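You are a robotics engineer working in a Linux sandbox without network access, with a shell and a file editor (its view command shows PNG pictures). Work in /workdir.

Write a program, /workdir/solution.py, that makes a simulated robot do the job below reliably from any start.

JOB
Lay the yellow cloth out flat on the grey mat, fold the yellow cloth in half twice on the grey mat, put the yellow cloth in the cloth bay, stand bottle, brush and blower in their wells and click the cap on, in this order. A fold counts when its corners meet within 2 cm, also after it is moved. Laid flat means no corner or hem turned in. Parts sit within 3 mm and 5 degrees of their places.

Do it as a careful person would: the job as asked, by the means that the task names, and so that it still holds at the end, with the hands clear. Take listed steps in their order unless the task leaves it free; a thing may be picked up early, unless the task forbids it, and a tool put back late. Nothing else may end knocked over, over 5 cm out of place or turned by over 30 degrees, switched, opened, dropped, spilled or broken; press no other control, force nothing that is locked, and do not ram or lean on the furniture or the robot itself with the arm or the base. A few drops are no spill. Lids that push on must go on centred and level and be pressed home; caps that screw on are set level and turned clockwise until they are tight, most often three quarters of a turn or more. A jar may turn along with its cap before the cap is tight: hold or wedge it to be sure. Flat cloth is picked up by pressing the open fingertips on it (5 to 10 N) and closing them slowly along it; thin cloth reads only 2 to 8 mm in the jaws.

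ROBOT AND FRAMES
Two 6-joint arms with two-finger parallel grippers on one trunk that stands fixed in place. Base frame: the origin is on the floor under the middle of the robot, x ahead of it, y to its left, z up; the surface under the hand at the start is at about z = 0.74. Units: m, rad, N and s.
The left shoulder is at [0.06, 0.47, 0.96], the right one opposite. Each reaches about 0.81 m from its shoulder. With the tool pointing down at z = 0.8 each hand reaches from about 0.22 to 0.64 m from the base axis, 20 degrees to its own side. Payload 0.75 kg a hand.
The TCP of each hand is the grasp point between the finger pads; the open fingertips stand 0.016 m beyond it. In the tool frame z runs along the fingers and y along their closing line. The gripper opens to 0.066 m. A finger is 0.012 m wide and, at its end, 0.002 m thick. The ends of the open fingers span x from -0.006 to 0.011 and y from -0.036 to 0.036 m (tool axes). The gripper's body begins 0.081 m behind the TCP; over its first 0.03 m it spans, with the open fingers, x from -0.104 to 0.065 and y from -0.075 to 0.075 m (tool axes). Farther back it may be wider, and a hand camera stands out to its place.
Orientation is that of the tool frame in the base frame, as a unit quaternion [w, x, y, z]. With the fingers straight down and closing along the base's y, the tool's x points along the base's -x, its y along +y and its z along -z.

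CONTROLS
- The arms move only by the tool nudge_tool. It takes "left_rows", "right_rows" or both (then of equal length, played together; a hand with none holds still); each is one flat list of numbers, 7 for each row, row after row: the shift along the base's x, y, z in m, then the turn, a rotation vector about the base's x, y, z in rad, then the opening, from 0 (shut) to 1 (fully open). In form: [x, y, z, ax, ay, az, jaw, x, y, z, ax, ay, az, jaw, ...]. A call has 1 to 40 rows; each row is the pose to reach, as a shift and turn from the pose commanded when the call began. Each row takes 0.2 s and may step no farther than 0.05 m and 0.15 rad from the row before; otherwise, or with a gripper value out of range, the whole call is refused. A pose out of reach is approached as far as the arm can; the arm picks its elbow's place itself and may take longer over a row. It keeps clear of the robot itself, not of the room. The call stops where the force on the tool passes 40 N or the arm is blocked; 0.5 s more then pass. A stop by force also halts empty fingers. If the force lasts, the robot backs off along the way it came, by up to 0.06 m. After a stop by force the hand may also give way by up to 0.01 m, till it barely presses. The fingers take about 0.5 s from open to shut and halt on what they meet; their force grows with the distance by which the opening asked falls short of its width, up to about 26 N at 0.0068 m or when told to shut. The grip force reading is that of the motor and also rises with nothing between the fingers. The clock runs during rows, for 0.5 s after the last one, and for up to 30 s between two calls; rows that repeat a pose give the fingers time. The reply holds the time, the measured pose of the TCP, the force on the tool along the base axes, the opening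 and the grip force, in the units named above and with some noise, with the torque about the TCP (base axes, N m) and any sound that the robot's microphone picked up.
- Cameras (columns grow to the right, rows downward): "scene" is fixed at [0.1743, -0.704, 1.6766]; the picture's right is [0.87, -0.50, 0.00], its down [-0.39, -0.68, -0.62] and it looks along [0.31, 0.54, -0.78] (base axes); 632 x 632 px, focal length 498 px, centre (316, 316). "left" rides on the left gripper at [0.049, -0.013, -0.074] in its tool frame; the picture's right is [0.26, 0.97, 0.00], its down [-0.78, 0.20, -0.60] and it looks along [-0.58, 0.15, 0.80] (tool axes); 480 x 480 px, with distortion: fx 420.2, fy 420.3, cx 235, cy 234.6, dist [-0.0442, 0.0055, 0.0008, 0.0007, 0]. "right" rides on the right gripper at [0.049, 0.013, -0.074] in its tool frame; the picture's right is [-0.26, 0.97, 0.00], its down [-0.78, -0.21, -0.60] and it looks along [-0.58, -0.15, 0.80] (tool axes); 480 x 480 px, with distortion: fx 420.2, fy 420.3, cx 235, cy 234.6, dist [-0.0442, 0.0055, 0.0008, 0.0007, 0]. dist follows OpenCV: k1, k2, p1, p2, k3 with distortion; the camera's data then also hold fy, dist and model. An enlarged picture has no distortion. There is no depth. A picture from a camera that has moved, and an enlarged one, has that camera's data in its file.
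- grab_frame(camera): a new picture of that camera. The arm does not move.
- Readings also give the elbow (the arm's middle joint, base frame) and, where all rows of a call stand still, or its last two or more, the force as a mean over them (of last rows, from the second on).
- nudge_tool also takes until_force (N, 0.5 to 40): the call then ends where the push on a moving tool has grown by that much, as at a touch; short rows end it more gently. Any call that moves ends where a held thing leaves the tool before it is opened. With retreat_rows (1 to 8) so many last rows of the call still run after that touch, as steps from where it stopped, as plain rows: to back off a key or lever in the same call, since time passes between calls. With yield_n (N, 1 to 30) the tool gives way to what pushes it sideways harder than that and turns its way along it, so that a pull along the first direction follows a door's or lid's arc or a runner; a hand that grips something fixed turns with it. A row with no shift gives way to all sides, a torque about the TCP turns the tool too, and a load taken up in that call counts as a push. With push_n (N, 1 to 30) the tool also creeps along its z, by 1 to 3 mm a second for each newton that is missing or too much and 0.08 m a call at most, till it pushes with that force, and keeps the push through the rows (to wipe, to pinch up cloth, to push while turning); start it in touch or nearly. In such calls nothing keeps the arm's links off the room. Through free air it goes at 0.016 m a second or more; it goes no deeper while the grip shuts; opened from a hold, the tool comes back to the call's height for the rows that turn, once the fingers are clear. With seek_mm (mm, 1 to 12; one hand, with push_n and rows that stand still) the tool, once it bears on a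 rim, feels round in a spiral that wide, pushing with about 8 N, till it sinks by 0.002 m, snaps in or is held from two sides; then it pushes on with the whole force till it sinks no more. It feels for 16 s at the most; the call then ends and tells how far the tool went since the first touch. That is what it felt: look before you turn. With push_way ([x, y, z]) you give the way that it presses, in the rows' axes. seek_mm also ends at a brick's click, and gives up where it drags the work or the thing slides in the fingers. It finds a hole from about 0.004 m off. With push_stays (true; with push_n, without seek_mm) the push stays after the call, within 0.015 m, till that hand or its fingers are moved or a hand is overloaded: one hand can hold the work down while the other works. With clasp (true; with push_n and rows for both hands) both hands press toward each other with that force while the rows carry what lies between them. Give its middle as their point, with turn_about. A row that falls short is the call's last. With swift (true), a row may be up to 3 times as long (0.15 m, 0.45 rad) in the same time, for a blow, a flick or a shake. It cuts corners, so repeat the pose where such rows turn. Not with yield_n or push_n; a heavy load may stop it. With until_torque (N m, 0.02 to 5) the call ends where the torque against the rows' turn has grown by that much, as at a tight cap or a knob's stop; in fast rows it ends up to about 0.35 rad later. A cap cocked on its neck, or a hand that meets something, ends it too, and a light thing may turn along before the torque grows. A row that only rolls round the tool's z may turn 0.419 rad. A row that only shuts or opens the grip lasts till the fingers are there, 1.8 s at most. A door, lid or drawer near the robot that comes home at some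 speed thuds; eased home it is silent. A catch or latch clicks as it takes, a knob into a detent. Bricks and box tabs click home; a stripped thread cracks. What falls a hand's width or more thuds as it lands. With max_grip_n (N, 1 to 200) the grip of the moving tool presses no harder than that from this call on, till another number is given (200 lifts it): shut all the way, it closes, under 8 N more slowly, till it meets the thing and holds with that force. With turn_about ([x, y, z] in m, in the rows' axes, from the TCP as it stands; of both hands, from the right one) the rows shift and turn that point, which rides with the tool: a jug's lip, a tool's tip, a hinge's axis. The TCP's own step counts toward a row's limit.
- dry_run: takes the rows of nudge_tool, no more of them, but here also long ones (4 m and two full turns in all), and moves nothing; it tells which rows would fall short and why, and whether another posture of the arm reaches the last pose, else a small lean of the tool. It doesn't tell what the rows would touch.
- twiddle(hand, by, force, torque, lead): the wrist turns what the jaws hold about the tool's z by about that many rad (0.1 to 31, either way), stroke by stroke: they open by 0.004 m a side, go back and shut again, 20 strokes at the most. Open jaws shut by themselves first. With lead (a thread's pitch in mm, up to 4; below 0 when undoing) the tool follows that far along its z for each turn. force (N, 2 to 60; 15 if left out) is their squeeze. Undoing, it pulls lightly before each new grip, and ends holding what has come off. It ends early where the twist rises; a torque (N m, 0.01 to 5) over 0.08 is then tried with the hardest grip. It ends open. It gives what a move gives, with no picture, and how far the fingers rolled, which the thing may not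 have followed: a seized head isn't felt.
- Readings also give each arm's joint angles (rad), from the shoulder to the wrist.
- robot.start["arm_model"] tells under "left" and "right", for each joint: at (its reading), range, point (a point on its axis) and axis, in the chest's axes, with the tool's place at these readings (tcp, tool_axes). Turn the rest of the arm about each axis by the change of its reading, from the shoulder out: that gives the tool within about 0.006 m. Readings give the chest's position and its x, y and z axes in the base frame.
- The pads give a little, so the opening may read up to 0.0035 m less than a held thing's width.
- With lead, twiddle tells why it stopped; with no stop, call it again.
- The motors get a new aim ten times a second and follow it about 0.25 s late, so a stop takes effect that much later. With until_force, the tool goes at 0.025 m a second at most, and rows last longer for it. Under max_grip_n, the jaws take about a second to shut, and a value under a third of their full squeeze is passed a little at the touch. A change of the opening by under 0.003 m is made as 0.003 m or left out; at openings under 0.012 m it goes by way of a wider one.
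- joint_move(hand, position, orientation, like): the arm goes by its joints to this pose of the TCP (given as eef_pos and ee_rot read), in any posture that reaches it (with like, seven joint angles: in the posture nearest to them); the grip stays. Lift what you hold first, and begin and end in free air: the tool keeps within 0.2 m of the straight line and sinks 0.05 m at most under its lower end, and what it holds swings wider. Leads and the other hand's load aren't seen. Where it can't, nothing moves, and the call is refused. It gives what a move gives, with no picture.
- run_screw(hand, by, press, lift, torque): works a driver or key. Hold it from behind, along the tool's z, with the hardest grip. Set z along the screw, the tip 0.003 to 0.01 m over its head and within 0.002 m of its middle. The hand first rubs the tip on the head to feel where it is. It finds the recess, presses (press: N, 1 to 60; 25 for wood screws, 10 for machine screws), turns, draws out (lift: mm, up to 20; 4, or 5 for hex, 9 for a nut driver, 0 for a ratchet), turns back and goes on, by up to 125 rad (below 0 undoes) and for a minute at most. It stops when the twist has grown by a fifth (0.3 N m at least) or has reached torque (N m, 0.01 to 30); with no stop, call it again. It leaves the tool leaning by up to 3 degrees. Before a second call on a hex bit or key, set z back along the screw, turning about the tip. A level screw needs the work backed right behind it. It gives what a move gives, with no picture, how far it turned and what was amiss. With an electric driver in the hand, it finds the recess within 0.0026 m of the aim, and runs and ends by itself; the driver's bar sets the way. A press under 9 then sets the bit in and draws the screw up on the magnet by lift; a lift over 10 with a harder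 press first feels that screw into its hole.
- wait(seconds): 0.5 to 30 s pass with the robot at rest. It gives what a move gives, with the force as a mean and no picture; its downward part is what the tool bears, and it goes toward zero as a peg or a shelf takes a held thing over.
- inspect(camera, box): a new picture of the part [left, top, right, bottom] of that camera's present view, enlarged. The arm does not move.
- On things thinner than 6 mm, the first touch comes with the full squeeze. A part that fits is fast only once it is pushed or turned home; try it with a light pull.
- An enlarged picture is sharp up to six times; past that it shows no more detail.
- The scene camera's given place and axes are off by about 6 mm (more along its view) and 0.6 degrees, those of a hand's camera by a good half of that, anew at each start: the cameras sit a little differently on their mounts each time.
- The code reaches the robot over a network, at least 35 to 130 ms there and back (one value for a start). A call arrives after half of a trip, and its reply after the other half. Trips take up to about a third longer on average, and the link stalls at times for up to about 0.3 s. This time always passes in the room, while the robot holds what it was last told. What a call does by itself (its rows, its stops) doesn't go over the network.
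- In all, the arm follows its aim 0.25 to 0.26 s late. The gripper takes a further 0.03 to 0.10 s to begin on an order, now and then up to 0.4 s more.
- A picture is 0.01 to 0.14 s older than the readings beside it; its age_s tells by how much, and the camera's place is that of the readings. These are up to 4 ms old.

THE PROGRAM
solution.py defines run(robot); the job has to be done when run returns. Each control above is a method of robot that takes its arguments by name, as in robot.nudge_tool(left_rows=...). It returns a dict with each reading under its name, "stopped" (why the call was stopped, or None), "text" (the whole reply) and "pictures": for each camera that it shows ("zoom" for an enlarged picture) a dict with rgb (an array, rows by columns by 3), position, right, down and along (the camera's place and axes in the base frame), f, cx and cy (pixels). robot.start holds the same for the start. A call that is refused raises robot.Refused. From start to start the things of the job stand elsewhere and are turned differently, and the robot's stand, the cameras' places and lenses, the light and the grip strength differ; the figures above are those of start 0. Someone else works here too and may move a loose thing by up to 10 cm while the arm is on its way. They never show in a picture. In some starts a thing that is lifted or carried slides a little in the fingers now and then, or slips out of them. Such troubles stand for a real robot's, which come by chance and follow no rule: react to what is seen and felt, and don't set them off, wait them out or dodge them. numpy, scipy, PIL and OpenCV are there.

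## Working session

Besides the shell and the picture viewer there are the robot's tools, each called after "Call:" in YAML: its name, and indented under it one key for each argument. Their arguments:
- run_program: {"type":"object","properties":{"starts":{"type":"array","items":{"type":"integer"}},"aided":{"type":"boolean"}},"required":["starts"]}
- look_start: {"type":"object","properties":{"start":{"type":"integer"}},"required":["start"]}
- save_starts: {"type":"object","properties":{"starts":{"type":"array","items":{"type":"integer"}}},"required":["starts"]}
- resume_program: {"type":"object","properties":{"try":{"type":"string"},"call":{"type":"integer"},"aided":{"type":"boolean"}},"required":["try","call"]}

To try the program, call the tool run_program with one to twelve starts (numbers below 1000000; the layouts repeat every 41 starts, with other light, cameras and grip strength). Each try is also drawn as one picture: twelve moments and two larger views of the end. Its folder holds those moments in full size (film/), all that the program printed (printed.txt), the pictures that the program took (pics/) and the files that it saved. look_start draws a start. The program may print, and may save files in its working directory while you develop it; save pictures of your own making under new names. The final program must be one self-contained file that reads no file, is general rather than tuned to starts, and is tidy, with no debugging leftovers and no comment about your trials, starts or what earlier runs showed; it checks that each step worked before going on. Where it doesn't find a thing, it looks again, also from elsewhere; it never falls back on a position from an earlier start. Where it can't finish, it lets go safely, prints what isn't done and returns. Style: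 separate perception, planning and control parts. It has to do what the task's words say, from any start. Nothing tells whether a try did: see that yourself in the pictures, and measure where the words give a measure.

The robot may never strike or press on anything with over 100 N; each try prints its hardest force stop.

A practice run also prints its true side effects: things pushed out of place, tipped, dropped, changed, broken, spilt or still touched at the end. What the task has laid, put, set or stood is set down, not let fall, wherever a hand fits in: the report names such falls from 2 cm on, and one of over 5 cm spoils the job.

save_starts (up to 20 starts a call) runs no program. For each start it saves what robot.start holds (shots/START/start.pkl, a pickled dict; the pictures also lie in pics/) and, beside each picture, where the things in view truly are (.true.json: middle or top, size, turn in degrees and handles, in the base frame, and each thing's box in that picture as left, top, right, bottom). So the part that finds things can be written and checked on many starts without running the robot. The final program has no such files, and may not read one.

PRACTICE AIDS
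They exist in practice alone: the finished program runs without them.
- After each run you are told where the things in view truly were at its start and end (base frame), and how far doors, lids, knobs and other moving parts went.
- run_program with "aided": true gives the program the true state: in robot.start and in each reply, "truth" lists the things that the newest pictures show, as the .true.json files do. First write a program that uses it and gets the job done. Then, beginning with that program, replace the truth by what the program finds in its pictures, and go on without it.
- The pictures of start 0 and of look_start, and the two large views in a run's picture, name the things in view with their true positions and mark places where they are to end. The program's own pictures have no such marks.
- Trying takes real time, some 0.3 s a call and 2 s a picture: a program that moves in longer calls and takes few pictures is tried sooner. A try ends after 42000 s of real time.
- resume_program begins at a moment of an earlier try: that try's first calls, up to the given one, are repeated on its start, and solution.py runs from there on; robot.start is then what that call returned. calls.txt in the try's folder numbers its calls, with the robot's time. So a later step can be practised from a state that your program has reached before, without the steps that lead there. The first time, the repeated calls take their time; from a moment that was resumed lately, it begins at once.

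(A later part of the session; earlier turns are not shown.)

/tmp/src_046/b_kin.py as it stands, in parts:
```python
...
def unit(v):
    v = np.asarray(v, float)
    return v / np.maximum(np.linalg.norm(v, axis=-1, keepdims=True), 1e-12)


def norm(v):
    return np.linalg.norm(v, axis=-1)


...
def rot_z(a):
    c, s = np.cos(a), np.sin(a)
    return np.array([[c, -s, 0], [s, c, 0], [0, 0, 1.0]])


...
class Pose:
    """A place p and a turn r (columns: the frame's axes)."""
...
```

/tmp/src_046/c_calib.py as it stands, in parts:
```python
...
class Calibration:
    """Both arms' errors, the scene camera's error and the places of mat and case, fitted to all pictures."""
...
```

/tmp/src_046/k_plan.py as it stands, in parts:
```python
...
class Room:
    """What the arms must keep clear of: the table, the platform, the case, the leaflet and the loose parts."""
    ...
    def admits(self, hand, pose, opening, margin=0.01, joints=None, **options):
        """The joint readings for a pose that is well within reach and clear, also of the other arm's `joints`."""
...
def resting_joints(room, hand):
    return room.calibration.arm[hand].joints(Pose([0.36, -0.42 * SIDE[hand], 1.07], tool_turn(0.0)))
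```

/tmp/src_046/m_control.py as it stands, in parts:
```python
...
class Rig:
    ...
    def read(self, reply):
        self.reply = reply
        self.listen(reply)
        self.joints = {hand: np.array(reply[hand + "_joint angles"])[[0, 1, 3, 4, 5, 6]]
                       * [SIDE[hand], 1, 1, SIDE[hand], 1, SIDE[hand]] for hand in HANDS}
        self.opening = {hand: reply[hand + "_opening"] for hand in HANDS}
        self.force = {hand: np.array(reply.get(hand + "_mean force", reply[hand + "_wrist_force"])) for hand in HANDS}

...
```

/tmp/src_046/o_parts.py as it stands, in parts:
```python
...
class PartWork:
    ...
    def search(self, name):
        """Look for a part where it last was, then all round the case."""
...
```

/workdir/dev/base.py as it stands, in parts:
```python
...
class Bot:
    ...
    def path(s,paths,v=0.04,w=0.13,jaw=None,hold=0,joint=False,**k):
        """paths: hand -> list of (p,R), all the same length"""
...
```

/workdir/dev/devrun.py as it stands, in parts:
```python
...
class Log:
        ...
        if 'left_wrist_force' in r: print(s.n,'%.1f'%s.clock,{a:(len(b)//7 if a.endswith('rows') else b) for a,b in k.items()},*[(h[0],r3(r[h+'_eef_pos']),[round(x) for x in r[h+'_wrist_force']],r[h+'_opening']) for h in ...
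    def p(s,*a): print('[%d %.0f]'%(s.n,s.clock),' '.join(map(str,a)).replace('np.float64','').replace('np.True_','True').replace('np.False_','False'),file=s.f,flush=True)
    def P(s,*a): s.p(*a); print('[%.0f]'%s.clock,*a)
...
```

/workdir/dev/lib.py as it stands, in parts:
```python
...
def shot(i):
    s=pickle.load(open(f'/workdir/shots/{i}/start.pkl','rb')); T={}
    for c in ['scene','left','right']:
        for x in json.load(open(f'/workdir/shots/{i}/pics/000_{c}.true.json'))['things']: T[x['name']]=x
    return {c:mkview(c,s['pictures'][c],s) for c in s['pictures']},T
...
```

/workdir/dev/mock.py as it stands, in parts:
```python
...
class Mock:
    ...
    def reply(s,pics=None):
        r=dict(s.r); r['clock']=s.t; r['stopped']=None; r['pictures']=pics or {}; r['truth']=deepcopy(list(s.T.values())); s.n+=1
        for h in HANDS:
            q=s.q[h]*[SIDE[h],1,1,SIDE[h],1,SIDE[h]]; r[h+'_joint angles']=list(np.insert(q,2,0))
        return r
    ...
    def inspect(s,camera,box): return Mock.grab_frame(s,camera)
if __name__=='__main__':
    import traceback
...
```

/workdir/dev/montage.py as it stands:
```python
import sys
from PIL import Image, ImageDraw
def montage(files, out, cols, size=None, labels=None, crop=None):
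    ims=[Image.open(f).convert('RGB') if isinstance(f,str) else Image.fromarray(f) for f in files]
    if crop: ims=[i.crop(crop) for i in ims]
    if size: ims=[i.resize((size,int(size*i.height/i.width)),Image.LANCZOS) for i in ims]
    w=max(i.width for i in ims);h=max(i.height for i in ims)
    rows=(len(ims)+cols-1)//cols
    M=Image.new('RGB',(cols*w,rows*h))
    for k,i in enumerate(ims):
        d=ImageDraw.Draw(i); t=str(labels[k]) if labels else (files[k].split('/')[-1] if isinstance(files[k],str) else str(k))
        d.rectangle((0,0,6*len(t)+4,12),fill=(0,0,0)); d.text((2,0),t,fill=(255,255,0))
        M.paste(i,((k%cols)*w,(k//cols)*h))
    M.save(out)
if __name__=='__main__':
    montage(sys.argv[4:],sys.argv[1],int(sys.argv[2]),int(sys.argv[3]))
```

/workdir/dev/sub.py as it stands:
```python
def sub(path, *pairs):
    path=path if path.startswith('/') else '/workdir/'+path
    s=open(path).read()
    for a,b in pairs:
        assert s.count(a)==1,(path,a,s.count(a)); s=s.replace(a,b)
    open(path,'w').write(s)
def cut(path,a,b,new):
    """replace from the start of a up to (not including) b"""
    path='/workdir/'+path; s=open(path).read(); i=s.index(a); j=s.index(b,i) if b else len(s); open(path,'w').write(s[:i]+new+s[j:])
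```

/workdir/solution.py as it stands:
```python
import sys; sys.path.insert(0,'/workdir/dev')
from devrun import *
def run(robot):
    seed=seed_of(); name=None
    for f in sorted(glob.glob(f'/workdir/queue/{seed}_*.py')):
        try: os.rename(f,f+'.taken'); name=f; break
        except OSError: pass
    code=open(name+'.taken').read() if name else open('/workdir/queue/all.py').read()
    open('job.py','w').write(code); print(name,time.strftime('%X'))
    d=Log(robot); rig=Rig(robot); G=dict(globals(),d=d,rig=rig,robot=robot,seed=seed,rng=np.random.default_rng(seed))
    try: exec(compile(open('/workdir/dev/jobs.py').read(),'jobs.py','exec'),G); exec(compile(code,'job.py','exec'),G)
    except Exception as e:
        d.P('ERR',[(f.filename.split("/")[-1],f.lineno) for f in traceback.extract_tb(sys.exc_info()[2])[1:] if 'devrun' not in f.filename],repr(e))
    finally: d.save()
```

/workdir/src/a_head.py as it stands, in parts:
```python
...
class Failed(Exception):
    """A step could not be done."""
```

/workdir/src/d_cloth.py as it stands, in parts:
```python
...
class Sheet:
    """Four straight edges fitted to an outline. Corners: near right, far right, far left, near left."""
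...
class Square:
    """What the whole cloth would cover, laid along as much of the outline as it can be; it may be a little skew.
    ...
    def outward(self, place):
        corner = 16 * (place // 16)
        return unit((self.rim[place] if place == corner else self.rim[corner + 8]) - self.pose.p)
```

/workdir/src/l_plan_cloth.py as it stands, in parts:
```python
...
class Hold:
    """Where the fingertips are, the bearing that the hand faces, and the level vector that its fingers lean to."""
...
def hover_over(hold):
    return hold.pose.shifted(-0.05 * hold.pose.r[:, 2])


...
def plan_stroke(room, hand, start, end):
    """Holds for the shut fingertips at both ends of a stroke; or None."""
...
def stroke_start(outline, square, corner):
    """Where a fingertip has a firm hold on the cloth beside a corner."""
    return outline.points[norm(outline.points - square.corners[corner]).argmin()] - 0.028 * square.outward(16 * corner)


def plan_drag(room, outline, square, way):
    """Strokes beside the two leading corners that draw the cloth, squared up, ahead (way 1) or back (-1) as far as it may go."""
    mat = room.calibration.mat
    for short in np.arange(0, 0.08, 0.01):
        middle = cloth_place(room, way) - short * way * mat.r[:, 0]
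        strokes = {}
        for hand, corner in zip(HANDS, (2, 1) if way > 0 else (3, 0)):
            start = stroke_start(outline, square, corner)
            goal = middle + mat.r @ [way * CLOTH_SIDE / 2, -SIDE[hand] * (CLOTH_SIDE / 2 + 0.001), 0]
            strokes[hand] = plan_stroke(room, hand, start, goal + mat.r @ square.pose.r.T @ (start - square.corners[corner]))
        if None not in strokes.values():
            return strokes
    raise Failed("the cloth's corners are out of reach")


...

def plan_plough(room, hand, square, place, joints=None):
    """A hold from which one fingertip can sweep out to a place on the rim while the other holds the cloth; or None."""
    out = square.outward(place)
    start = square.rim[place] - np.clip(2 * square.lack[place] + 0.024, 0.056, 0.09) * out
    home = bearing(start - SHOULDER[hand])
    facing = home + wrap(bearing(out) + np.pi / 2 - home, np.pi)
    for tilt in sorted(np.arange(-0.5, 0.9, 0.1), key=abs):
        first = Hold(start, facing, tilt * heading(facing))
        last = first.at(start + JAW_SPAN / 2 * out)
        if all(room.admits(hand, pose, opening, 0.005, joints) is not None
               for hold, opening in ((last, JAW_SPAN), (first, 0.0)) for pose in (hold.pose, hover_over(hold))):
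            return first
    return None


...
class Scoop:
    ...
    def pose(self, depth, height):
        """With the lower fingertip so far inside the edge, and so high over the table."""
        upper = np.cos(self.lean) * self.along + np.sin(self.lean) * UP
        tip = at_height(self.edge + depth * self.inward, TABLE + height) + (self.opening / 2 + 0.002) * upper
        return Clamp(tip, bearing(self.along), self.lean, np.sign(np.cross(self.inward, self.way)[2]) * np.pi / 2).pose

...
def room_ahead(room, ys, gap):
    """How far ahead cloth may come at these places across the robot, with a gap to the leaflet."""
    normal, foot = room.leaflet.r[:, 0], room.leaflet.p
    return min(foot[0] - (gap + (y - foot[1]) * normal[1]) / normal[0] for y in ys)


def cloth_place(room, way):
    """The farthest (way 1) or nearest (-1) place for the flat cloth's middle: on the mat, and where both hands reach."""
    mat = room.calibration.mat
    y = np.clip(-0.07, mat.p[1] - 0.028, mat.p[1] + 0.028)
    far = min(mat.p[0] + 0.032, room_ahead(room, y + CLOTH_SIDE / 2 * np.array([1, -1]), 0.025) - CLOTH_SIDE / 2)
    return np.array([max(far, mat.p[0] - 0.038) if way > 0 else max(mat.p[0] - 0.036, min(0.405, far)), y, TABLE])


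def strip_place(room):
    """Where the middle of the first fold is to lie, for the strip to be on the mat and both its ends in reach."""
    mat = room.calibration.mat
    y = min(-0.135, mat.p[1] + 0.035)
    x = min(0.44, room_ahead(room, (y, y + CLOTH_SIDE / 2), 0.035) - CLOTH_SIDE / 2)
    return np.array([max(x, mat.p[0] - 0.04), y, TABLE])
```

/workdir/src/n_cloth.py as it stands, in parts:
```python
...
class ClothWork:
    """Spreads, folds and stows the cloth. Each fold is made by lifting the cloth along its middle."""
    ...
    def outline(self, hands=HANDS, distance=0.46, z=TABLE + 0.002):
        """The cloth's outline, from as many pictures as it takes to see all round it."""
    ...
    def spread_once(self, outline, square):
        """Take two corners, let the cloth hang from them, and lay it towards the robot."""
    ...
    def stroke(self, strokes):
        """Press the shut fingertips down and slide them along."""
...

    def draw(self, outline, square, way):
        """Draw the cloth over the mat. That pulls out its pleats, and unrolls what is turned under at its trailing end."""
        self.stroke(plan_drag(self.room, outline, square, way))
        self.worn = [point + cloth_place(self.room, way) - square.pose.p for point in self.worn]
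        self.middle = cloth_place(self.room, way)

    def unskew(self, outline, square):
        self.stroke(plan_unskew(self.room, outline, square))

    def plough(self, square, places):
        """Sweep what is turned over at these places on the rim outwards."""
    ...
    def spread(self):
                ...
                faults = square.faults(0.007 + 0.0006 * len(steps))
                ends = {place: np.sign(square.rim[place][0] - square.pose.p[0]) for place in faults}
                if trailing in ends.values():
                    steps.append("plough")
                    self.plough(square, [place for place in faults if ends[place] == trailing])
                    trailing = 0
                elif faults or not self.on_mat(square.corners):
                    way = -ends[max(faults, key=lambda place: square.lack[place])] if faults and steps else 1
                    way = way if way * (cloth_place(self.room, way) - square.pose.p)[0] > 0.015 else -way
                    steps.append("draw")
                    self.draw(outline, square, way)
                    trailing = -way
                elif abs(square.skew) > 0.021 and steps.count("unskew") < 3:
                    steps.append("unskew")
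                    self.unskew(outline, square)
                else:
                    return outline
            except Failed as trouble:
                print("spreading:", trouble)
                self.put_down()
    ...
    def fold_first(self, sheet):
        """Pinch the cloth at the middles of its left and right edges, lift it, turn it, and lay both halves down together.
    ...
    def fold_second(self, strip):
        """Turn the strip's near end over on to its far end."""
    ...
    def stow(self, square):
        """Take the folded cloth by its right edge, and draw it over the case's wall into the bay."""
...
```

```bash
cd /workdir/dev; cat > /tmp/lay.py <<'E'
import sys; sys.path.insert(0,'/workdir/dev')
from lib import *
V,T=shot(0); print({k:list(v.keys()) for k,v in T.items() if 'leaf' in k or 'cloth' in k}); print(list(T))
rows=[]
for i in range(41):
    V,T=shot(i); lf=[v for k,v in T.items() if 'leaf' in k]
    b=T['cloth bay']['top']; m=T['grey mat']
    rows.append((round(b[0],3),round(b[1],3),i,np.round(np.array(lf[0].get('centre',lf[0].get('top')))[:2]-np.array(m.get('top',m.get('centre')))[:2],2).tolist() if lf else None, round(lf[0].get('turn',lf[0].get('yaw',0))) if lf else None))
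for r in sorted(rows): print(r,end=' ')
E
python /tmp/lay.py; sed -n 1,30p exp.py; grep -n "def true_parts" -A12 exp.py
```

```text
{'yellow cloth': ['name', 'centre', 'corners', 'top_z', 'own_corners', 'lies_open'], 'cloth bay': ['name', 'top', 'size', 'yaw']}
['yellow cloth', 'cloth bay', 'screen cleaner bottle', 'red vent brush', 'black dust blower', 'blue spray cap', 'cleaning board', 'blue cleaning case']
"""helpers for experiments"""
import sys,time; sys.path.insert(0,'/workdir/dev')
from lib import *
from PIL import Image
class Dev:
    def __init__(s,robot,state=None):
        s.robot=robot; s.rig=Rig(robot); s.log=[]; s.t0=time.time(); s.f=open('log.txt','w'); s.truth={}
        s.note(robot.start); s.robot_start=robot.start
        for n in ('nudge_tool','wait','grab_frame','inspect'):
            def wrapf(f):
                def g(**k):
                    r=f(**k); s.note(r); return r
                return g
            try: setattr(robot,n,wrapf(getattr(robot,n)))
            except Exception as e: print('cannot wrap',e)
    def note(s,r):
        for t in r.get('truth') or []: s.truth[t['name']]=t
        if r.get('stopped'): s.p('STOP',r['stopped'])
    def p(s,*a):
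        print('[%.0f]'%s.rig.reply.get('clock',0),*a)
    def mine(s,p):
        c=s.rig.calibration; return c.case(np.array(p)-np.r_[s.bay,0])
    def cloth(s):
        t=s.truth['yellow cloth']; return s.mine(t['own_corners']),t['lies_open']
    def look(s,cam,tag='',box=None,cal=False):
        v=s.rig.look(cam,box)
        if cal: s.rig.calibration.add(v)
        s.log.append(dict(tag=tag,view=v.__dict__.copy(),truth=dict(s.truth))); s.log[-1]['view']['pose']=(v.pose.p,v.pose.r); s.log[-1]['view']['read']=(v.read.p,v.read.r)
        return v
    def zoom(s,tag,c=None,r=.33):
175:def true_parts(d):
176-    for n,f in FULL.items():
177-        if f in d.truth: d.rig.room.parts[n]=part_of(n,d.truth[f],d.mine,d.rig.calibration.case)
178-LEANS=[np.zeros(3)]+[size*heading(a) for size in np.arange(.08,1.1,.08) for a in np.arange(12)*np.pi/6]
179-def leaning(f,ln): return rot_exp(np.cross(ln,UP))@tool_turn(f)
180-def hold2(rig,h,p,f,ln=np.zeros(3),margin=.012,opening=.025):
181-    out=unit(at_height(p-SHOULDER[h],0))
182-    for e in LEANS:
183-        P=at_tip(p,leaning(f,ln+e)); q=rig.arm(h).joints(P)
184-        if q is not None and rig.arm(h).joints(P.shifted(.012*out)) is not None and rig.room.clearance(h,q,opening)>=margin: return P,ln+e
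185-    raise Failed('no hold %s %s'%(h,p))
186-def arc(rig,h,e,f0,f1,height,l0,n=10):
187-    g=rig.tip(h); l1=hold2(rig,h,e,f1)[1]Traceback (most recent call last):
  File "/tmp/lay.py", line 7, in <module>
    b=T['cloth bay']['top']; m=T['grey mat']
                               ~^^^^^^^^^^^^
KeyError: 'grey mat'
```

```bash
cd /workdir; cat > /tmp/lay.py <<'E'
import sys,re; sys.path.insert(0,'/workdir/dev')
from lib import *
lf={}
for f in sorted(glob.glob('/workdir/runs/*/log.txt')):
    m=re.search(r'leaflet (\[.*?\]) (-?\d+)',open(f).read())
    if m: lf[int(f.split('start')[1].split('/')[0])]=(eval(m.group(1))[:2],int(m.group(2)))
rows={}
for i in range(41):
    V,T=shot(i); b=T['cloth bay']['top']
    rows.setdefault((round(b[0],3),round(b[1],3)),[]).append((i,)+lf.get(i,()))
for k,v in sorted(rows.items()): print(k,v)
E
python /tmp/lay.py; grep -n "class Calibration" -A48 src/c_calib.py | head -90
```

```text
(0.423, -0.52) [(16, [220, -105], -9), (26, [225, -40], 7), (27, [184, -105], 2), (37,), (39,), (40, [255, 145], -16)]
(0.423, -0.42) [(9,), (10,), (28, [225, 115], 5), (32,), (34, [265, 30], 5), (38,)]
(0.473, -0.52) [(17,), (22, [199, 110], -19), (29, [250, 15], -15), (31, [185, 0], 8)]
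(0.473, -0.47) [(0, [260, -150], 10), (1, [230, -20], -8), (2, [240, 110], -5), (4, [265, -70], 12), (5, [215, -50], 5), (8, [265, -120], 8), (11,), (12, [205, 75], -5), (13,), (14, [260, -5], -4), (15, [170, 10], 6), (18, [235, 30], -4), (19,), (20,), (21,), (23,), (25,), (30, [255, -130], 7), (33,), (35, [280, -10], -19), (36,)]
(0.473, -0.42) [(3,), (6,), (24, [175, 25], 1)]
(0.473, -0.37) [(7,)]
195:class Calibration:
196-    """Both arms' errors, the scene camera's error and the places of mat and case, fitted to all pictures."""
197-    SLOTS = {"left": slice(0, 18), "right": slice(18, 36), "scene": slice(36, 42)}
198-    FIXTURES = slice(42, 48)
199-    PRIOR = np.concatenate([ArmModel.PRIOR, ArmModel.PRIOR, [0.007] * 3, [0.008] * 3, [0.03, 0.03, 0.1] * 2])
200-    UNSTEADINESS = np.array([3e-4] * 3 + [7e-4] * 3)  # of a single picture's pose, beyond the model
201-
202-    def __init__(self, mat, case):
203-        """mat and case: rough (x, y, yaw)."""
204-        self.rough = np.concatenate([mat, case])
205-        self.sightings, self.finger_sightings = [], []
206-        self.grey = {}  # by camera: the colour of neutral grey
207-        self.covariance = np.diag(self.PRIOR ** 2)
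208-        self.adopt(np.zeros(48))
209-
210-    def adopt(self, errors):
211-        self.errors = errors
212-        self.arm = {hand: ArmModel(hand, errors[self.SLOTS[hand]]) for hand in HANDS}
213-        self.fixtures = self.frames(errors[self.FIXTURES])
214-        self.mat, self.case = self.fixtures["mat"], self.fixtures["case"]
215-
216-    def frames(self, errors):
217-        places = (self.rough + errors).reshape(2, 3)
218-        return {name: Pose([x, y, 0], rot_z(yaw)) for name, (x, y, yaw) in zip(("mat", "case"), places)}
219-
220-    def camera_pose(self, view):
221-        if view.camera == "scene":
222-            return nudged(view.read, self.errors[self.SLOTS["scene"]])
223-        arm = self.arm[view.camera]
224-        return arm.true_tool(view.joints[view.camera], view.read @ CAMERA_MOUNT[view.camera].inv()) @ arm.mount
225-
226-    def pose_jacobian(self, view, pose):
227-        """How the camera's pose and the fixtures' places follow from the errors."""
228-        jacobian = np.zeros((12, 48))
229-        jacobian[6:, self.FIXTURES] = np.eye(6)
230-        own = jacobian[:6, self.SLOTS[view.camera]]
231-        if view.camera == "scene":
232-            own[:] = np.eye(6)
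233-            return jacobian
234-        arm = self.arm[view.camera]
235-        axes, points, tool = arm_frames(view.camera, view.joints[view.camera] + arm.zeros)
236-        axes, points = np.vstack([np.eye(3), axes]), np.vstack([points[[0, 0, 0]], points])
237-        own[:3, :3], own[:3, 12:15], own[3:, 15:18] = np.eye(3), tool.r, np.eye(3)
238-        own[:3, 3:12], own[3:, 3:12] = np.cross(axes, pose.p - points).T, (axes @ pose.r).T
239-        return jacobian
240-
241-    def edge_residuals(self, view, pose, places, edges):
242-        """Pixel residuals of found edges, and their Jacobian for the camera's pose and the fixtures' places."""
243-        local, owners, pixels, normals, weights = edges
```

```bash
cd /workdir/dev; cat > t_reach.py <<'E'
import sys,time,traceback; sys.path.insert(0,'/workdir/dev')
from mock import *
BAYS=[(.473,-.47),(.423,-.42),(.423,-.52),(.473,-.52),(.473,-.42),(.473,-.37)]
LEAF=[(.26,0,0),(.17,.01,6),(.2,.11,-19),(.185,-.1,15)]
def setup(bay,leaf):
    m=Mock(0); rig=m.rig=Rig(m); cal=rig.calibration=Calibration([bay[0]+.012,bay[1]+.35,0],[*bay,0]); room=rig.room=Room(cal); room.pushed_case=cal.case
    room.leaflet,room.leaflet_half=cal.mat@Pose([leaf[0],leaf[1],0],rot_z(np.radians(leaf[2]))),LEAFLET_HALF+.02
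    w=ClothWork(rig); w.rounds=20; w.travel=.34; w.fullness=1.1; w.plough_lean=.02; w.lead=-.003; w.beyond=0; w.wider=0; w.high=.02
    return m,rig,room,w
def rect(c,a,b,yaw=0): return c+np.array([[-a,-b,0],[a,-b,0],[a,b,0],[-a,b,0]])/2@rot_z(yaw).T
def attempt(name,f,m,w):
    t,c=m.t,time.process_time()
    try: f(); r='%s %.0f/%.1f'%(name,m.t-t,time.process_time()-c)
    except Failed as e:
        r='**%s: %s @%s**'%(name,e,[x.name for x in traceback.extract_tb(sys.exc_info()[2])[-3:]]); w.held={}; m.held={}; m.q={h:resting_joints(w.room,h) for h in HANDS}; w.rig.read(m.reply())
    return r
if __name__=='__main__':
  for bay in [BAYS[int(k)] for k in sys.argv[1]]:
    for leaf in [LEAF[int(k)] for k in sys.argv[2]]:
        m,rig,room,w=setup(bay,leaf); out=[]; S=CLOTH_SIDE
        def put(P): m.poly=P; w.middle=P.mean(0); return w.outline()
        o=put(rect(cloth_place(room,-1),S,S,.05)); q=Square(o)
        out.append(attempt('lay',lambda:w.spread_once(o,q),m,w))
        out.append(attempt('draw+',lambda:w.draw(o,q,1),m,w))
        out.append(attempt('pl-',lambda:w.plough(q,[32,16,24]),m,w))
        o=put(rect(cloth_place(room,1),S,S)); q=Square(o)
        out.append(attempt('draw-',lambda:w.draw(o,q,-1),m,w))
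        out.append(attempt('pl+',lambda:w.plough(q,[0,48,56]),m,w))
        miss=[p for qq in (q,Square(put(rect(cloth_place(room,-1),S,S)))) for p in range(0,64,8) if plan_plough(room,HANDS[int(qq.rim[p][1]<qq.pose.p[1])],qq,p) is None]
        for sk in (.03,-.03): q.skew=sk; out.append(attempt('un',lambda:w.unskew(o,q),m,w))
        out.append(attempt('f1',lambda:w.fold_first(Sheet(o)),m,w))
        o=put(rect(strip_place(room)+.07*LEFTWARD,S,STRIP_WIDTH)); out.append(attempt('f2',lambda:w.fold_second(Sheet(o)),m,w))
        o=put(rect(strip_place(room)+.07*LEFTWARD+.078*AHEAD,.155,STRIP_WIDTH)); out.append(attempt('st',lambda:w.stow(Sheet(o)),m,w))
        print(bay,leaf,np.round([cloth_place(room,-1)[0],cloth_place(room,1)[0],strip_place(room)[0]],3),*out,'noplough',miss,flush=True)
E
(timeout 550 python t_reach.py 012 01 > /tmp/r1.txt 2>&1 &  timeout 550 python t_reach.py 345 01 > /tmp/r2.txt 2>&1; wait); cat /tmp/r1.txt /tmp/r2.txt | cut -c1-420
```

```text
(0.473, -0.47) (0.26, 0, 0) [0.449 0.517 0.445] lay 23/1.1 draw+ 13/0.6 pl- 13/0.2 draw- 10/0.1 pl+ 27/0.4 un 11/0.2 **un: the cloth's corners are out of reach @['<lambda>', 'unskew', 'plan_unskew']** f1 24/0.6 f2 49/0.6 st 19/0.3 noplough [24, 32, 24]
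(0.473, -0.47) (0.17, 0.01, 6) [0.449 0.454 0.445] lay 23/1.0 draw+ 11/0.2 pl- 13/0.2 draw- 9/0.2 pl+ 27/0.4 un 12/0.2 un 12/0.3 f1 23/0.6 f2 49/0.6 st 19/0.3 noplough [24, 24]
(0.423, -0.42) (0.26, 0, 0) [0.405 0.467 0.44 ] lay 25/1.0 draw+ 12/0.2 pl- 12/0.1 draw- 10/0.1 pl+ 26/0.4 un 11/0.2 un 12/0.2 f1 23/0.5 f2 50/0.6 st 19/0.3 noplough [24, 24]
(0.423, -0.42) (0.17, 0.01, 6) [0.405 0.407 0.404] lay 24/1.0 draw+ 14/0.2 pl- 12/0.2 draw- 10/0.2 pl+ 23/0.3 un 11/0.2 un 12/0.2 f1 27/0.7 f2 50/0.7 st 19/0.3 noplough [24, 24]
(0.423, -0.52) (0.26, 0, 0) [0.405 0.467 0.44 ] lay 24/1.1 draw+ 12/0.4 pl- 13/0.2 draw- 12/0.2 pl+ 27/0.4 un 10/0.2 **un: the cloth's corners are out of reach @['<lambda>', 'unskew', 'plan_unskew']** f1 25/0.6 f2 50/0.6 st 20/0.3 noplough [24, 32, 40, 24]
(0.423, -0.52) (0.17, 0.01, 6) [0.404 0.404 0.395] lay 24/1.0 draw+ 11/0.2 pl- 13/0.2 draw- 9/0.1 pl+ 25/0.3 un 10/0.2 un 12/0.3 **f1: the left hand cannot hold the cloth there @['carry', 'plan_carry', 'clear_hold']** f2 50/0.6 st 20/0.3 noplough []
(0.473, -0.52) (0.26, 0, 0) [0.449 0.517 0.445] lay 23/1.0 **draw+: the cloth's corners are out of reach @['<lambda>', 'draw', 'plan_drag']** pl- 12/0.1 draw- 11/0.2 pl+ 14/0.2 un 12/0.2 **un: the cloth's corners are out of reach @['<lambda>', 'unskew', 'plan_unskew']** f1 24/0.6 f2 49/0.7 st 20/0.3 noplough [24, 32, 40, 48, 56, 24, 32, 40]
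(0.473, -0.52) (0.17, 0.01, 6) [0.449 0.454 0.445] lay 23/1.0 draw+ 14/0.4 pl- 13/0.3 draw- 12/0.2 pl+ 29/0.5 un 11/0.2 **un: the cloth's corners are out of reach @['<lambda>', 'unskew', 'plan_unskew']** f1 24/0.6 f2 49/0.5 st 20/0.4 noplough [24, 32, 40, 24, 32, 40]
(0.473, -0.42) (0.26, 0, 0) [0.449 0.517 0.445] lay 24/1.0 draw+ 13/0.5 pl- 13/0.2 draw- 10/0.2 pl+ 28/0.5 un 11/0.2 **un: the cloth's corners are out of reach @['<lambda>', 'unskew', 'plan_unskew']** f1 24/0.6 f2 49/0.6 st 18/0.3 noplough [24, 32, 24]
(0.473, -0.42) (0.17, 0.01, 6) [0.449 0.457 0.445] lay 24/1.0 draw+ 12/0.2 pl- 12/0.2 draw- 9/0.2 pl+ 25/0.4 un 11/0.2 un 12/0.2 f1 27/0.7 f2 49/0.6 st 18/0.4 noplough [24, 24]
(0.473, -0.37) (0.26, 0, 0) [0.449 0.517 0.445] lay 25/1.0 draw+ 12/0.3 pl- 13/0.2 draw- 10/0.2 pl+ 28/0.5 un 11/0.2 **un: the cloth's corners are out of reach @['<lambda>', 'unskew', 'plan_unskew']** f1 24/0.6 f2 49/0.6 st 18/0.3 noplough [24, 32, 24]
(0.473, -0.37) (0.17, 0.01, 6) [0.449 0.46  0.445] lay 25/1.2 draw+ 12/0.2 pl- 12/0.2 draw- 9/0.2 pl+ 25/0.4 un 12/0.2 un 12/0.2 f1 27/0.6 f2 49/0.6 st 18/0.3 noplough [24, 24]
```

```bash
cd /workdir/dev; cat > /tmp/t1.py <<'E'
import sys; sys.path.insert(0,'/workdir/dev')
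from t_reach import *
m,rig,room,w=setup(BAYS[3],LEAF[0])
for off in (0,.3,.6,.9,1.57,-.3):
  out=[]
  for y in (-0.01,.04):
    best=None
    for x in np.arange(.54,.72,.01):
        p=np.array([x,y,TABLE]); f=-np.pi/2+off
        ok=[l for l in LEANS[::1] if l@unit(p-SHOULDER['left'])>=0 and all(room.admits('left',P,0,.005) is not None for h in [Hold(p,f,l)] for P in (h.pose,hover_over(h)))]
        if not ok: break
        best=(round(x,2),round(norm(ok[0]),2))
    out.append(best)
  print(off,out)
E
python /tmp/t1.py | sed 's/np.float64//g'
```

```text
0 [((0.57), (0.88)), ((0.6), (0.72))]
0.3 [((0.57), (0.88)), ((0.6), (0.72))]
0.6 [((0.57), (0.88)), ((0.6), (0.72))]
0.9 [((0.57), (0.88)), ((0.6), (0.72))]
1.57 [((0.56), (0.72)), ((0.6), (0.72))]
-0.3 [((0.57), (0.88)), ((0.6), (0.72))]
```

```bash
cd /workdir/dev; cat sub.py; cat > /tmp/e1.py <<'E'
import sys; sys.path.insert(0,'/workdir/dev')
from sub import *
P='/workdir/src/l_plan_cloth.py'
cut(P,'def plan_drag(','def plan_plough(','''def plan_drag(room, outline, square, middle):
    """Strokes beside the two leading corners that draw the cloth ahead or back, until it lies squared up at `middle`."""
    mat, way, strokes = room.calibration.mat, np.sign((middle - square.pose.p)[0]), {}
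    for hand, corner in zip(HANDS, (2, 1) if way > 0 else (3, 0)):
        start = stroke_start(outline, square, corner)
        end = middle + mat.r @ ([way * CLOTH_SIDE / 2, -SIDE[hand] * (CLOTH_SIDE / 2 + 0.001), 0] + square.pose.r.T @ (start - square.corners[corner]))
        options = (plan_stroke(room, hand, start - inset * AHEAD, end - inset * AHEAD) for inset in way * np.arange(0, 0.06, 0.006))
        strokes[hand] = next((stroke for stroke in options if stroke), None)
    if None in strokes.values():
        raise Failed("the cloth's corners are out of reach")
    return strokes


def plan_unskew(room, outline, square):
    """Strokes that draw the two corners of the shorter diagonal apart."""
    length, strokes = 0.004 + 0.45 * CLOTH_SIDE * abs(square.skew), {}
    for hand, corner in zip(HANDS, (3, 1) if square.skew > 0 else (2, 0)):
        start, out = stroke_start(outline, square, corner), square.outward(16 * corner)
        options = (plan_stroke(room, hand, start - inset * out, start + (length - inset) * out) for inset in np.arange(0, 0.08, 0.008))
        strokes[hand] = next((stroke for stroke in options if stroke), None)
    if None in strokes.values():
        raise Failed("the cloth's corners are out of reach")
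    return strokes


''')
cut(P,'def cloth_place(','def strip_place(','''def cloth_place(room, way):
    """The farthest (way 1) or nearest (-1) place for the flat cloth's middle: on the mat, and where both hands reach."""
    mat = room.calibration.mat
    y = np.clip(-0.06, mat.p[1] - 0.03, mat.p[1] + 0.03)
    reached = SHOULDER["left"][0] + np.sqrt(0.69 ** 2 - (SHOULDER["left"][1] - y - CLOTH_SIDE / 2 + 0.02) ** 2) + 0.03
    far = min(mat.p[0] + 0.03, max(mat.p[0] - 0.022, reached - CLOTH_SIDE / 2),
              room_ahead(room, y + CLOTH_SIDE / 2 * np.array([1, -1]), 0.018) - CLOTH_SIDE / 2)
    near = mat.p[0] - 0.034
    return np.array([max(far, near) if way > 0 else near, y, TABLE])


def draw_goal(room, square, way, length):
    """Where to draw the cloth to; for a draw of this length back towards the robot it may leave the mat."""
    goal = cloth_place(room, way)
    if way < 0:
        goal[0] = max(min(goal[0], square.pose.p[0] - length), goal[0] - 0.028, 0.392)
    return goal


''')
sub(P,("return np.array([max(x, mat.p[0] - 0.04), y, TABLE])","return np.array([max(x, mat.p[0] - 0.04, 0.405), y, TABLE])"))
N='/workdir/src/n_cloth.py'
sub(N,('''    def draw(self, outline, square, way):''','''    def draw(self, outline, square, middle):'''),
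('''        self.stroke(plan_drag(self.room, outline, square, way))
        self.worn = [point + cloth_place(self.room, way) - square.pose.p for point in self.worn]
        self.middle = cloth_place(self.room, way)
''','''        self.stroke(plan_drag(self.room, outline, square, middle))
        self.worn, self.middle = [point + middle - square.pose.p for point in self.worn], middle
'''),
('''                    way = way if way * (cloth_place(self.room, way) - square.pose.p)[0] > 0.015 else -way
                    steps.append("draw")
                    self.draw(outline, square, way)
''','''                    goals = {way: draw_goal(self.room, square, way, 0.01 + 2 * square.lack.max()) for way in (1, -1)}
                    way = way if way * (goals[way] - square.pose.p)[0] > 0.012 else -way
                    steps.append("draw")
                    self.draw(outline, square, goals[way])
'''))
E
python /tmp/e1.py; sed -i 's/w.draw(o,q,1)/w.draw(o,q,draw_goal(room,q,1,.04))/; s/w.draw(o,q,-1)/w.draw(o,q,draw_goal(room,q,-1,.08))/; s/o=put(rect(cloth_place(room,-1),S,S,.05))/o=put(rect(cloth_place(room,-1)-.02*AHEAD,S,S,.05))/' t_reach.py
(timeout 550 python t_reach.py 012 0123 > /tmp/r1.txt 2>&1 &  timeout 550 python t_reach.py 345 0123 > /tmp/r2.txt 2>&1; wait); cat /tmp/r1.txt /tmp/r2.txt | sed -E 's/ [a-z0-9+-]+ [0-9]+\/[0-9.]+//g' | cut -c1-320
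```

```text
def sub(path, *pairs):
    path=path if path.startswith('/') else '/workdir/'+path
    s=open(path).read()
    for a,b in pairs:
        assert s.count(a)==1,(path,a,s.count(a)); s=s.replace(a,b)
    open(path,'w').write(s)
def cut(path,a,b,new):
    """replace from the start of a up to (not including) b"""
    path='/workdir/'+path; s=open(path).read(); i=s.index(a); j=s.index(b,i) if b else len(s); open(path,'w').write(s[:i]+new+s[j:])
Traceback (most recent call last):
  File "/workdir/dev/t_reach.py", line 24, in <module>
    out.append(attempt('draw+',lambda:w.draw(o,q,draw_goal(room,q,1,.04)),m,w))
               ~~~~~~~^^^^^^^^^^^^^^^^^^^^^^^^^^^^^^^^^^^^^^^^^^^^^^^^^^^^^^^^
  File "/workdir/dev/t_reach.py", line 13, in attempt
    try: f(); r='%s %.0f/%.1f'%(name,m.t-t,time.process_time()-c)
         ~^^
  File "/workdir/dev/t_reach.py", line 24, in <lambda>
    out.append(attempt('draw+',lambda:w.draw(o,q,draw_goal(room,q,1,.04)),m,w))
                                                 ^^^^^^^^^
NameError: name 'draw_goal' is not defined
Traceback (most recent call last):
  File "/workdir/dev/t_reach.py", line 24, in <module>
    out.append(attempt('draw+',lambda:w.draw(o,q,draw_goal(room,q,1,.04)),m,w))
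               ~~~~~~~^^^^^^^^^^^^^^^^^^^^^^^^^^^^^^^^^^^^^^^^^^^^^^^^^^^^^^^^
  File "/workdir/dev/t_reach.py", line 13, in attempt
    try: f(); r='%s %.0f/%.1f'%(name,m.t-t,time.process_time()-c)
         ~^^
  File "/workdir/dev/t_reach.py", line 24, in <lambda>
    out.append(attempt('draw+',lambda:w.draw(o,q,draw_goal(room,q,1,.04)),m,w))
                                                 ^^^^^^^^^
NameError: name 'draw_goal' is not definedTraceback (most recent call last):
  File "/tmp/e1.py", line 4, in <module>
    cut(P,'def plan_drag(','def plan_plough(','''def plan_drag(room, outline, square, middle):
    ~~~^^^^^^^^^^^^^^^^^^^^^^^^^^^^^^^^^^^^^^^^^^^^^^^^^^^^^^^^^^^^^^^^^^^^^^^^^^^^^^^^^^^^^^^
        """Strokes beside the two leading corners that draw the cloth ahead or back, until it lies squared up at `middle`."""
        ^^^^^^^^^^^^^^^^^^^^^^^^^^^^^^^^^^^^^^^^^^^^^^^^^^^^^^^^^^^^^^^^^^^^^^^^^^^^^^^^^^^^^^^^^^^^^^^^^^^^^^^^^^^^^^^^^^^^^
    ...<22 lines>...
    
    
    ''')
    ^^^^
  File "/workdir/dev/sub.py", line 9, in cut
    path='/workdir/'+path; s=open(path).read(); i=s.index(a); j=s.index(b,i) if b else len(s); open(path,'w').write(s[:i]+new+s[j:])
                             ~~~~^^^^^^
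FileNotFoundError: [Errno 2] No such file or directory: '/workdir//workdir/src/l_plan_cloth.py'
```

```bash
cd /workdir/dev; sed -i "s#    path='/workdir/'+path; s=open#    path=path if path.startswith('/') else '/workdir/'+path; s=open#" sub.py; python /tmp/e1.py
(timeout 550 python t_reach.py 012 0123 > /tmp/r1.txt 2>&1 &  timeout 550 python t_reach.py 345 0123 > /tmp/r2.txt 2>&1; wait); cat /tmp/r1.txt /tmp/r2.txt | sed -E 's/ [a-z0-9+-]+ [0-9]+\/[0-9.]+//g' | cut -c1-320
```

```text
(0.473, -0.47) (0.26, 0, 0) [0.451 0.478 0.445] noplough [24, 32, 24]
(0.473, -0.47) (0.17, 0.01, 6) [0.451 0.461 0.445] noplough [24, 32, 24]
(0.473, -0.47) (0.2, 0.11, -19) [0.451 0.451 0.445] noplough [24, 24]
(0.473, -0.47) (0.185, -0.1, 15) [0.451 0.451 0.445] noplough [24, 24]
(0.423, -0.42) (0.26, 0, 0) [0.401 0.465 0.44 ] noplough [24, 24]
(0.423, -0.42) (0.17, 0.01, 6) [0.401 0.413 0.405] noplough [24, 24]
(0.423, -0.42) (0.2, 0.11, -19) [0.401 0.401 0.405] noplough [24, 24]
(0.423, -0.42) (0.185, -0.1, 15) [0.401 0.401 0.405] noplough [24]
(0.423, -0.52) (0.26, 0, 0) [0.401 0.435 0.44 ] noplough [32, 40, 56]
(0.423, -0.52) (0.17, 0.01, 6) [0.401 0.411 0.405] noplough [24, 24, 56]
(0.423, -0.52) (0.2, 0.11, -19) [0.401 0.401 0.415] noplough [24, 56, 24, 56]
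(0.423, -0.52) (0.185, -0.1, 15) [0.401 0.401 0.405] noplough [56, 24]
(0.473, -0.52) (0.26, 0, 0) [0.451 0.463 0.445] **un: the cloth's corners are out of reach @['<lambda>', 'unskew', 'plan_unskew']** noplough [24, 32, 40, 24, 32, 40]
(0.473, -0.52) (0.17, 0.01, 6) [0.451 0.461 0.445] **un: the cloth's corners are out of reach @['<lambda>', 'unskew', 'plan_unskew']** noplough [24, 32, 40, 24, 32, 40]
(0.473, -0.52) (0.2, 0.11, -19) [0.451 0.451 0.445] **un: the cloth's corners are out of reach @['<lambda>', 'unskew', 'plan_unskew']** noplough [24, 32, 40, 24, 32, 40]
(0.473, -0.52) (0.185, -0.1, 15) [0.451 0.451 0.445] **un: the cloth's corners are out of reach @['<lambda>', 'unskew', 'plan_unskew']** noplough [24, 32, 40, 32, 40]
(0.473, -0.42) (0.26, 0, 0) [0.451 0.5   0.445] noplough [24, 32, 24]
(0.473, -0.42) (0.17, 0.01, 6) [0.451 0.463 0.445] noplough [24, 24]
(0.473, -0.42) (0.2, 0.11, -19) [0.451 0.451 0.445] noplough [24, 24]
(0.473, -0.42) (0.185, -0.1, 15) [0.451 0.451 0.445] noplough [24, 24]
(0.473, -0.37) (0.26, 0, 0) [0.451 0.507 0.445] noplough [24, 32, 24]
(0.473, -0.37) (0.17, 0.01, 6) [0.451 0.467 0.445] noplough [24, 24]
(0.473, -0.37) (0.2, 0.11, -19) [0.451 0.451 0.445] noplough [24, 24]
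(0.473, -0.37) (0.185, -0.1, 15) [0.451 0.451 0.445] noplough [24, 24]
```

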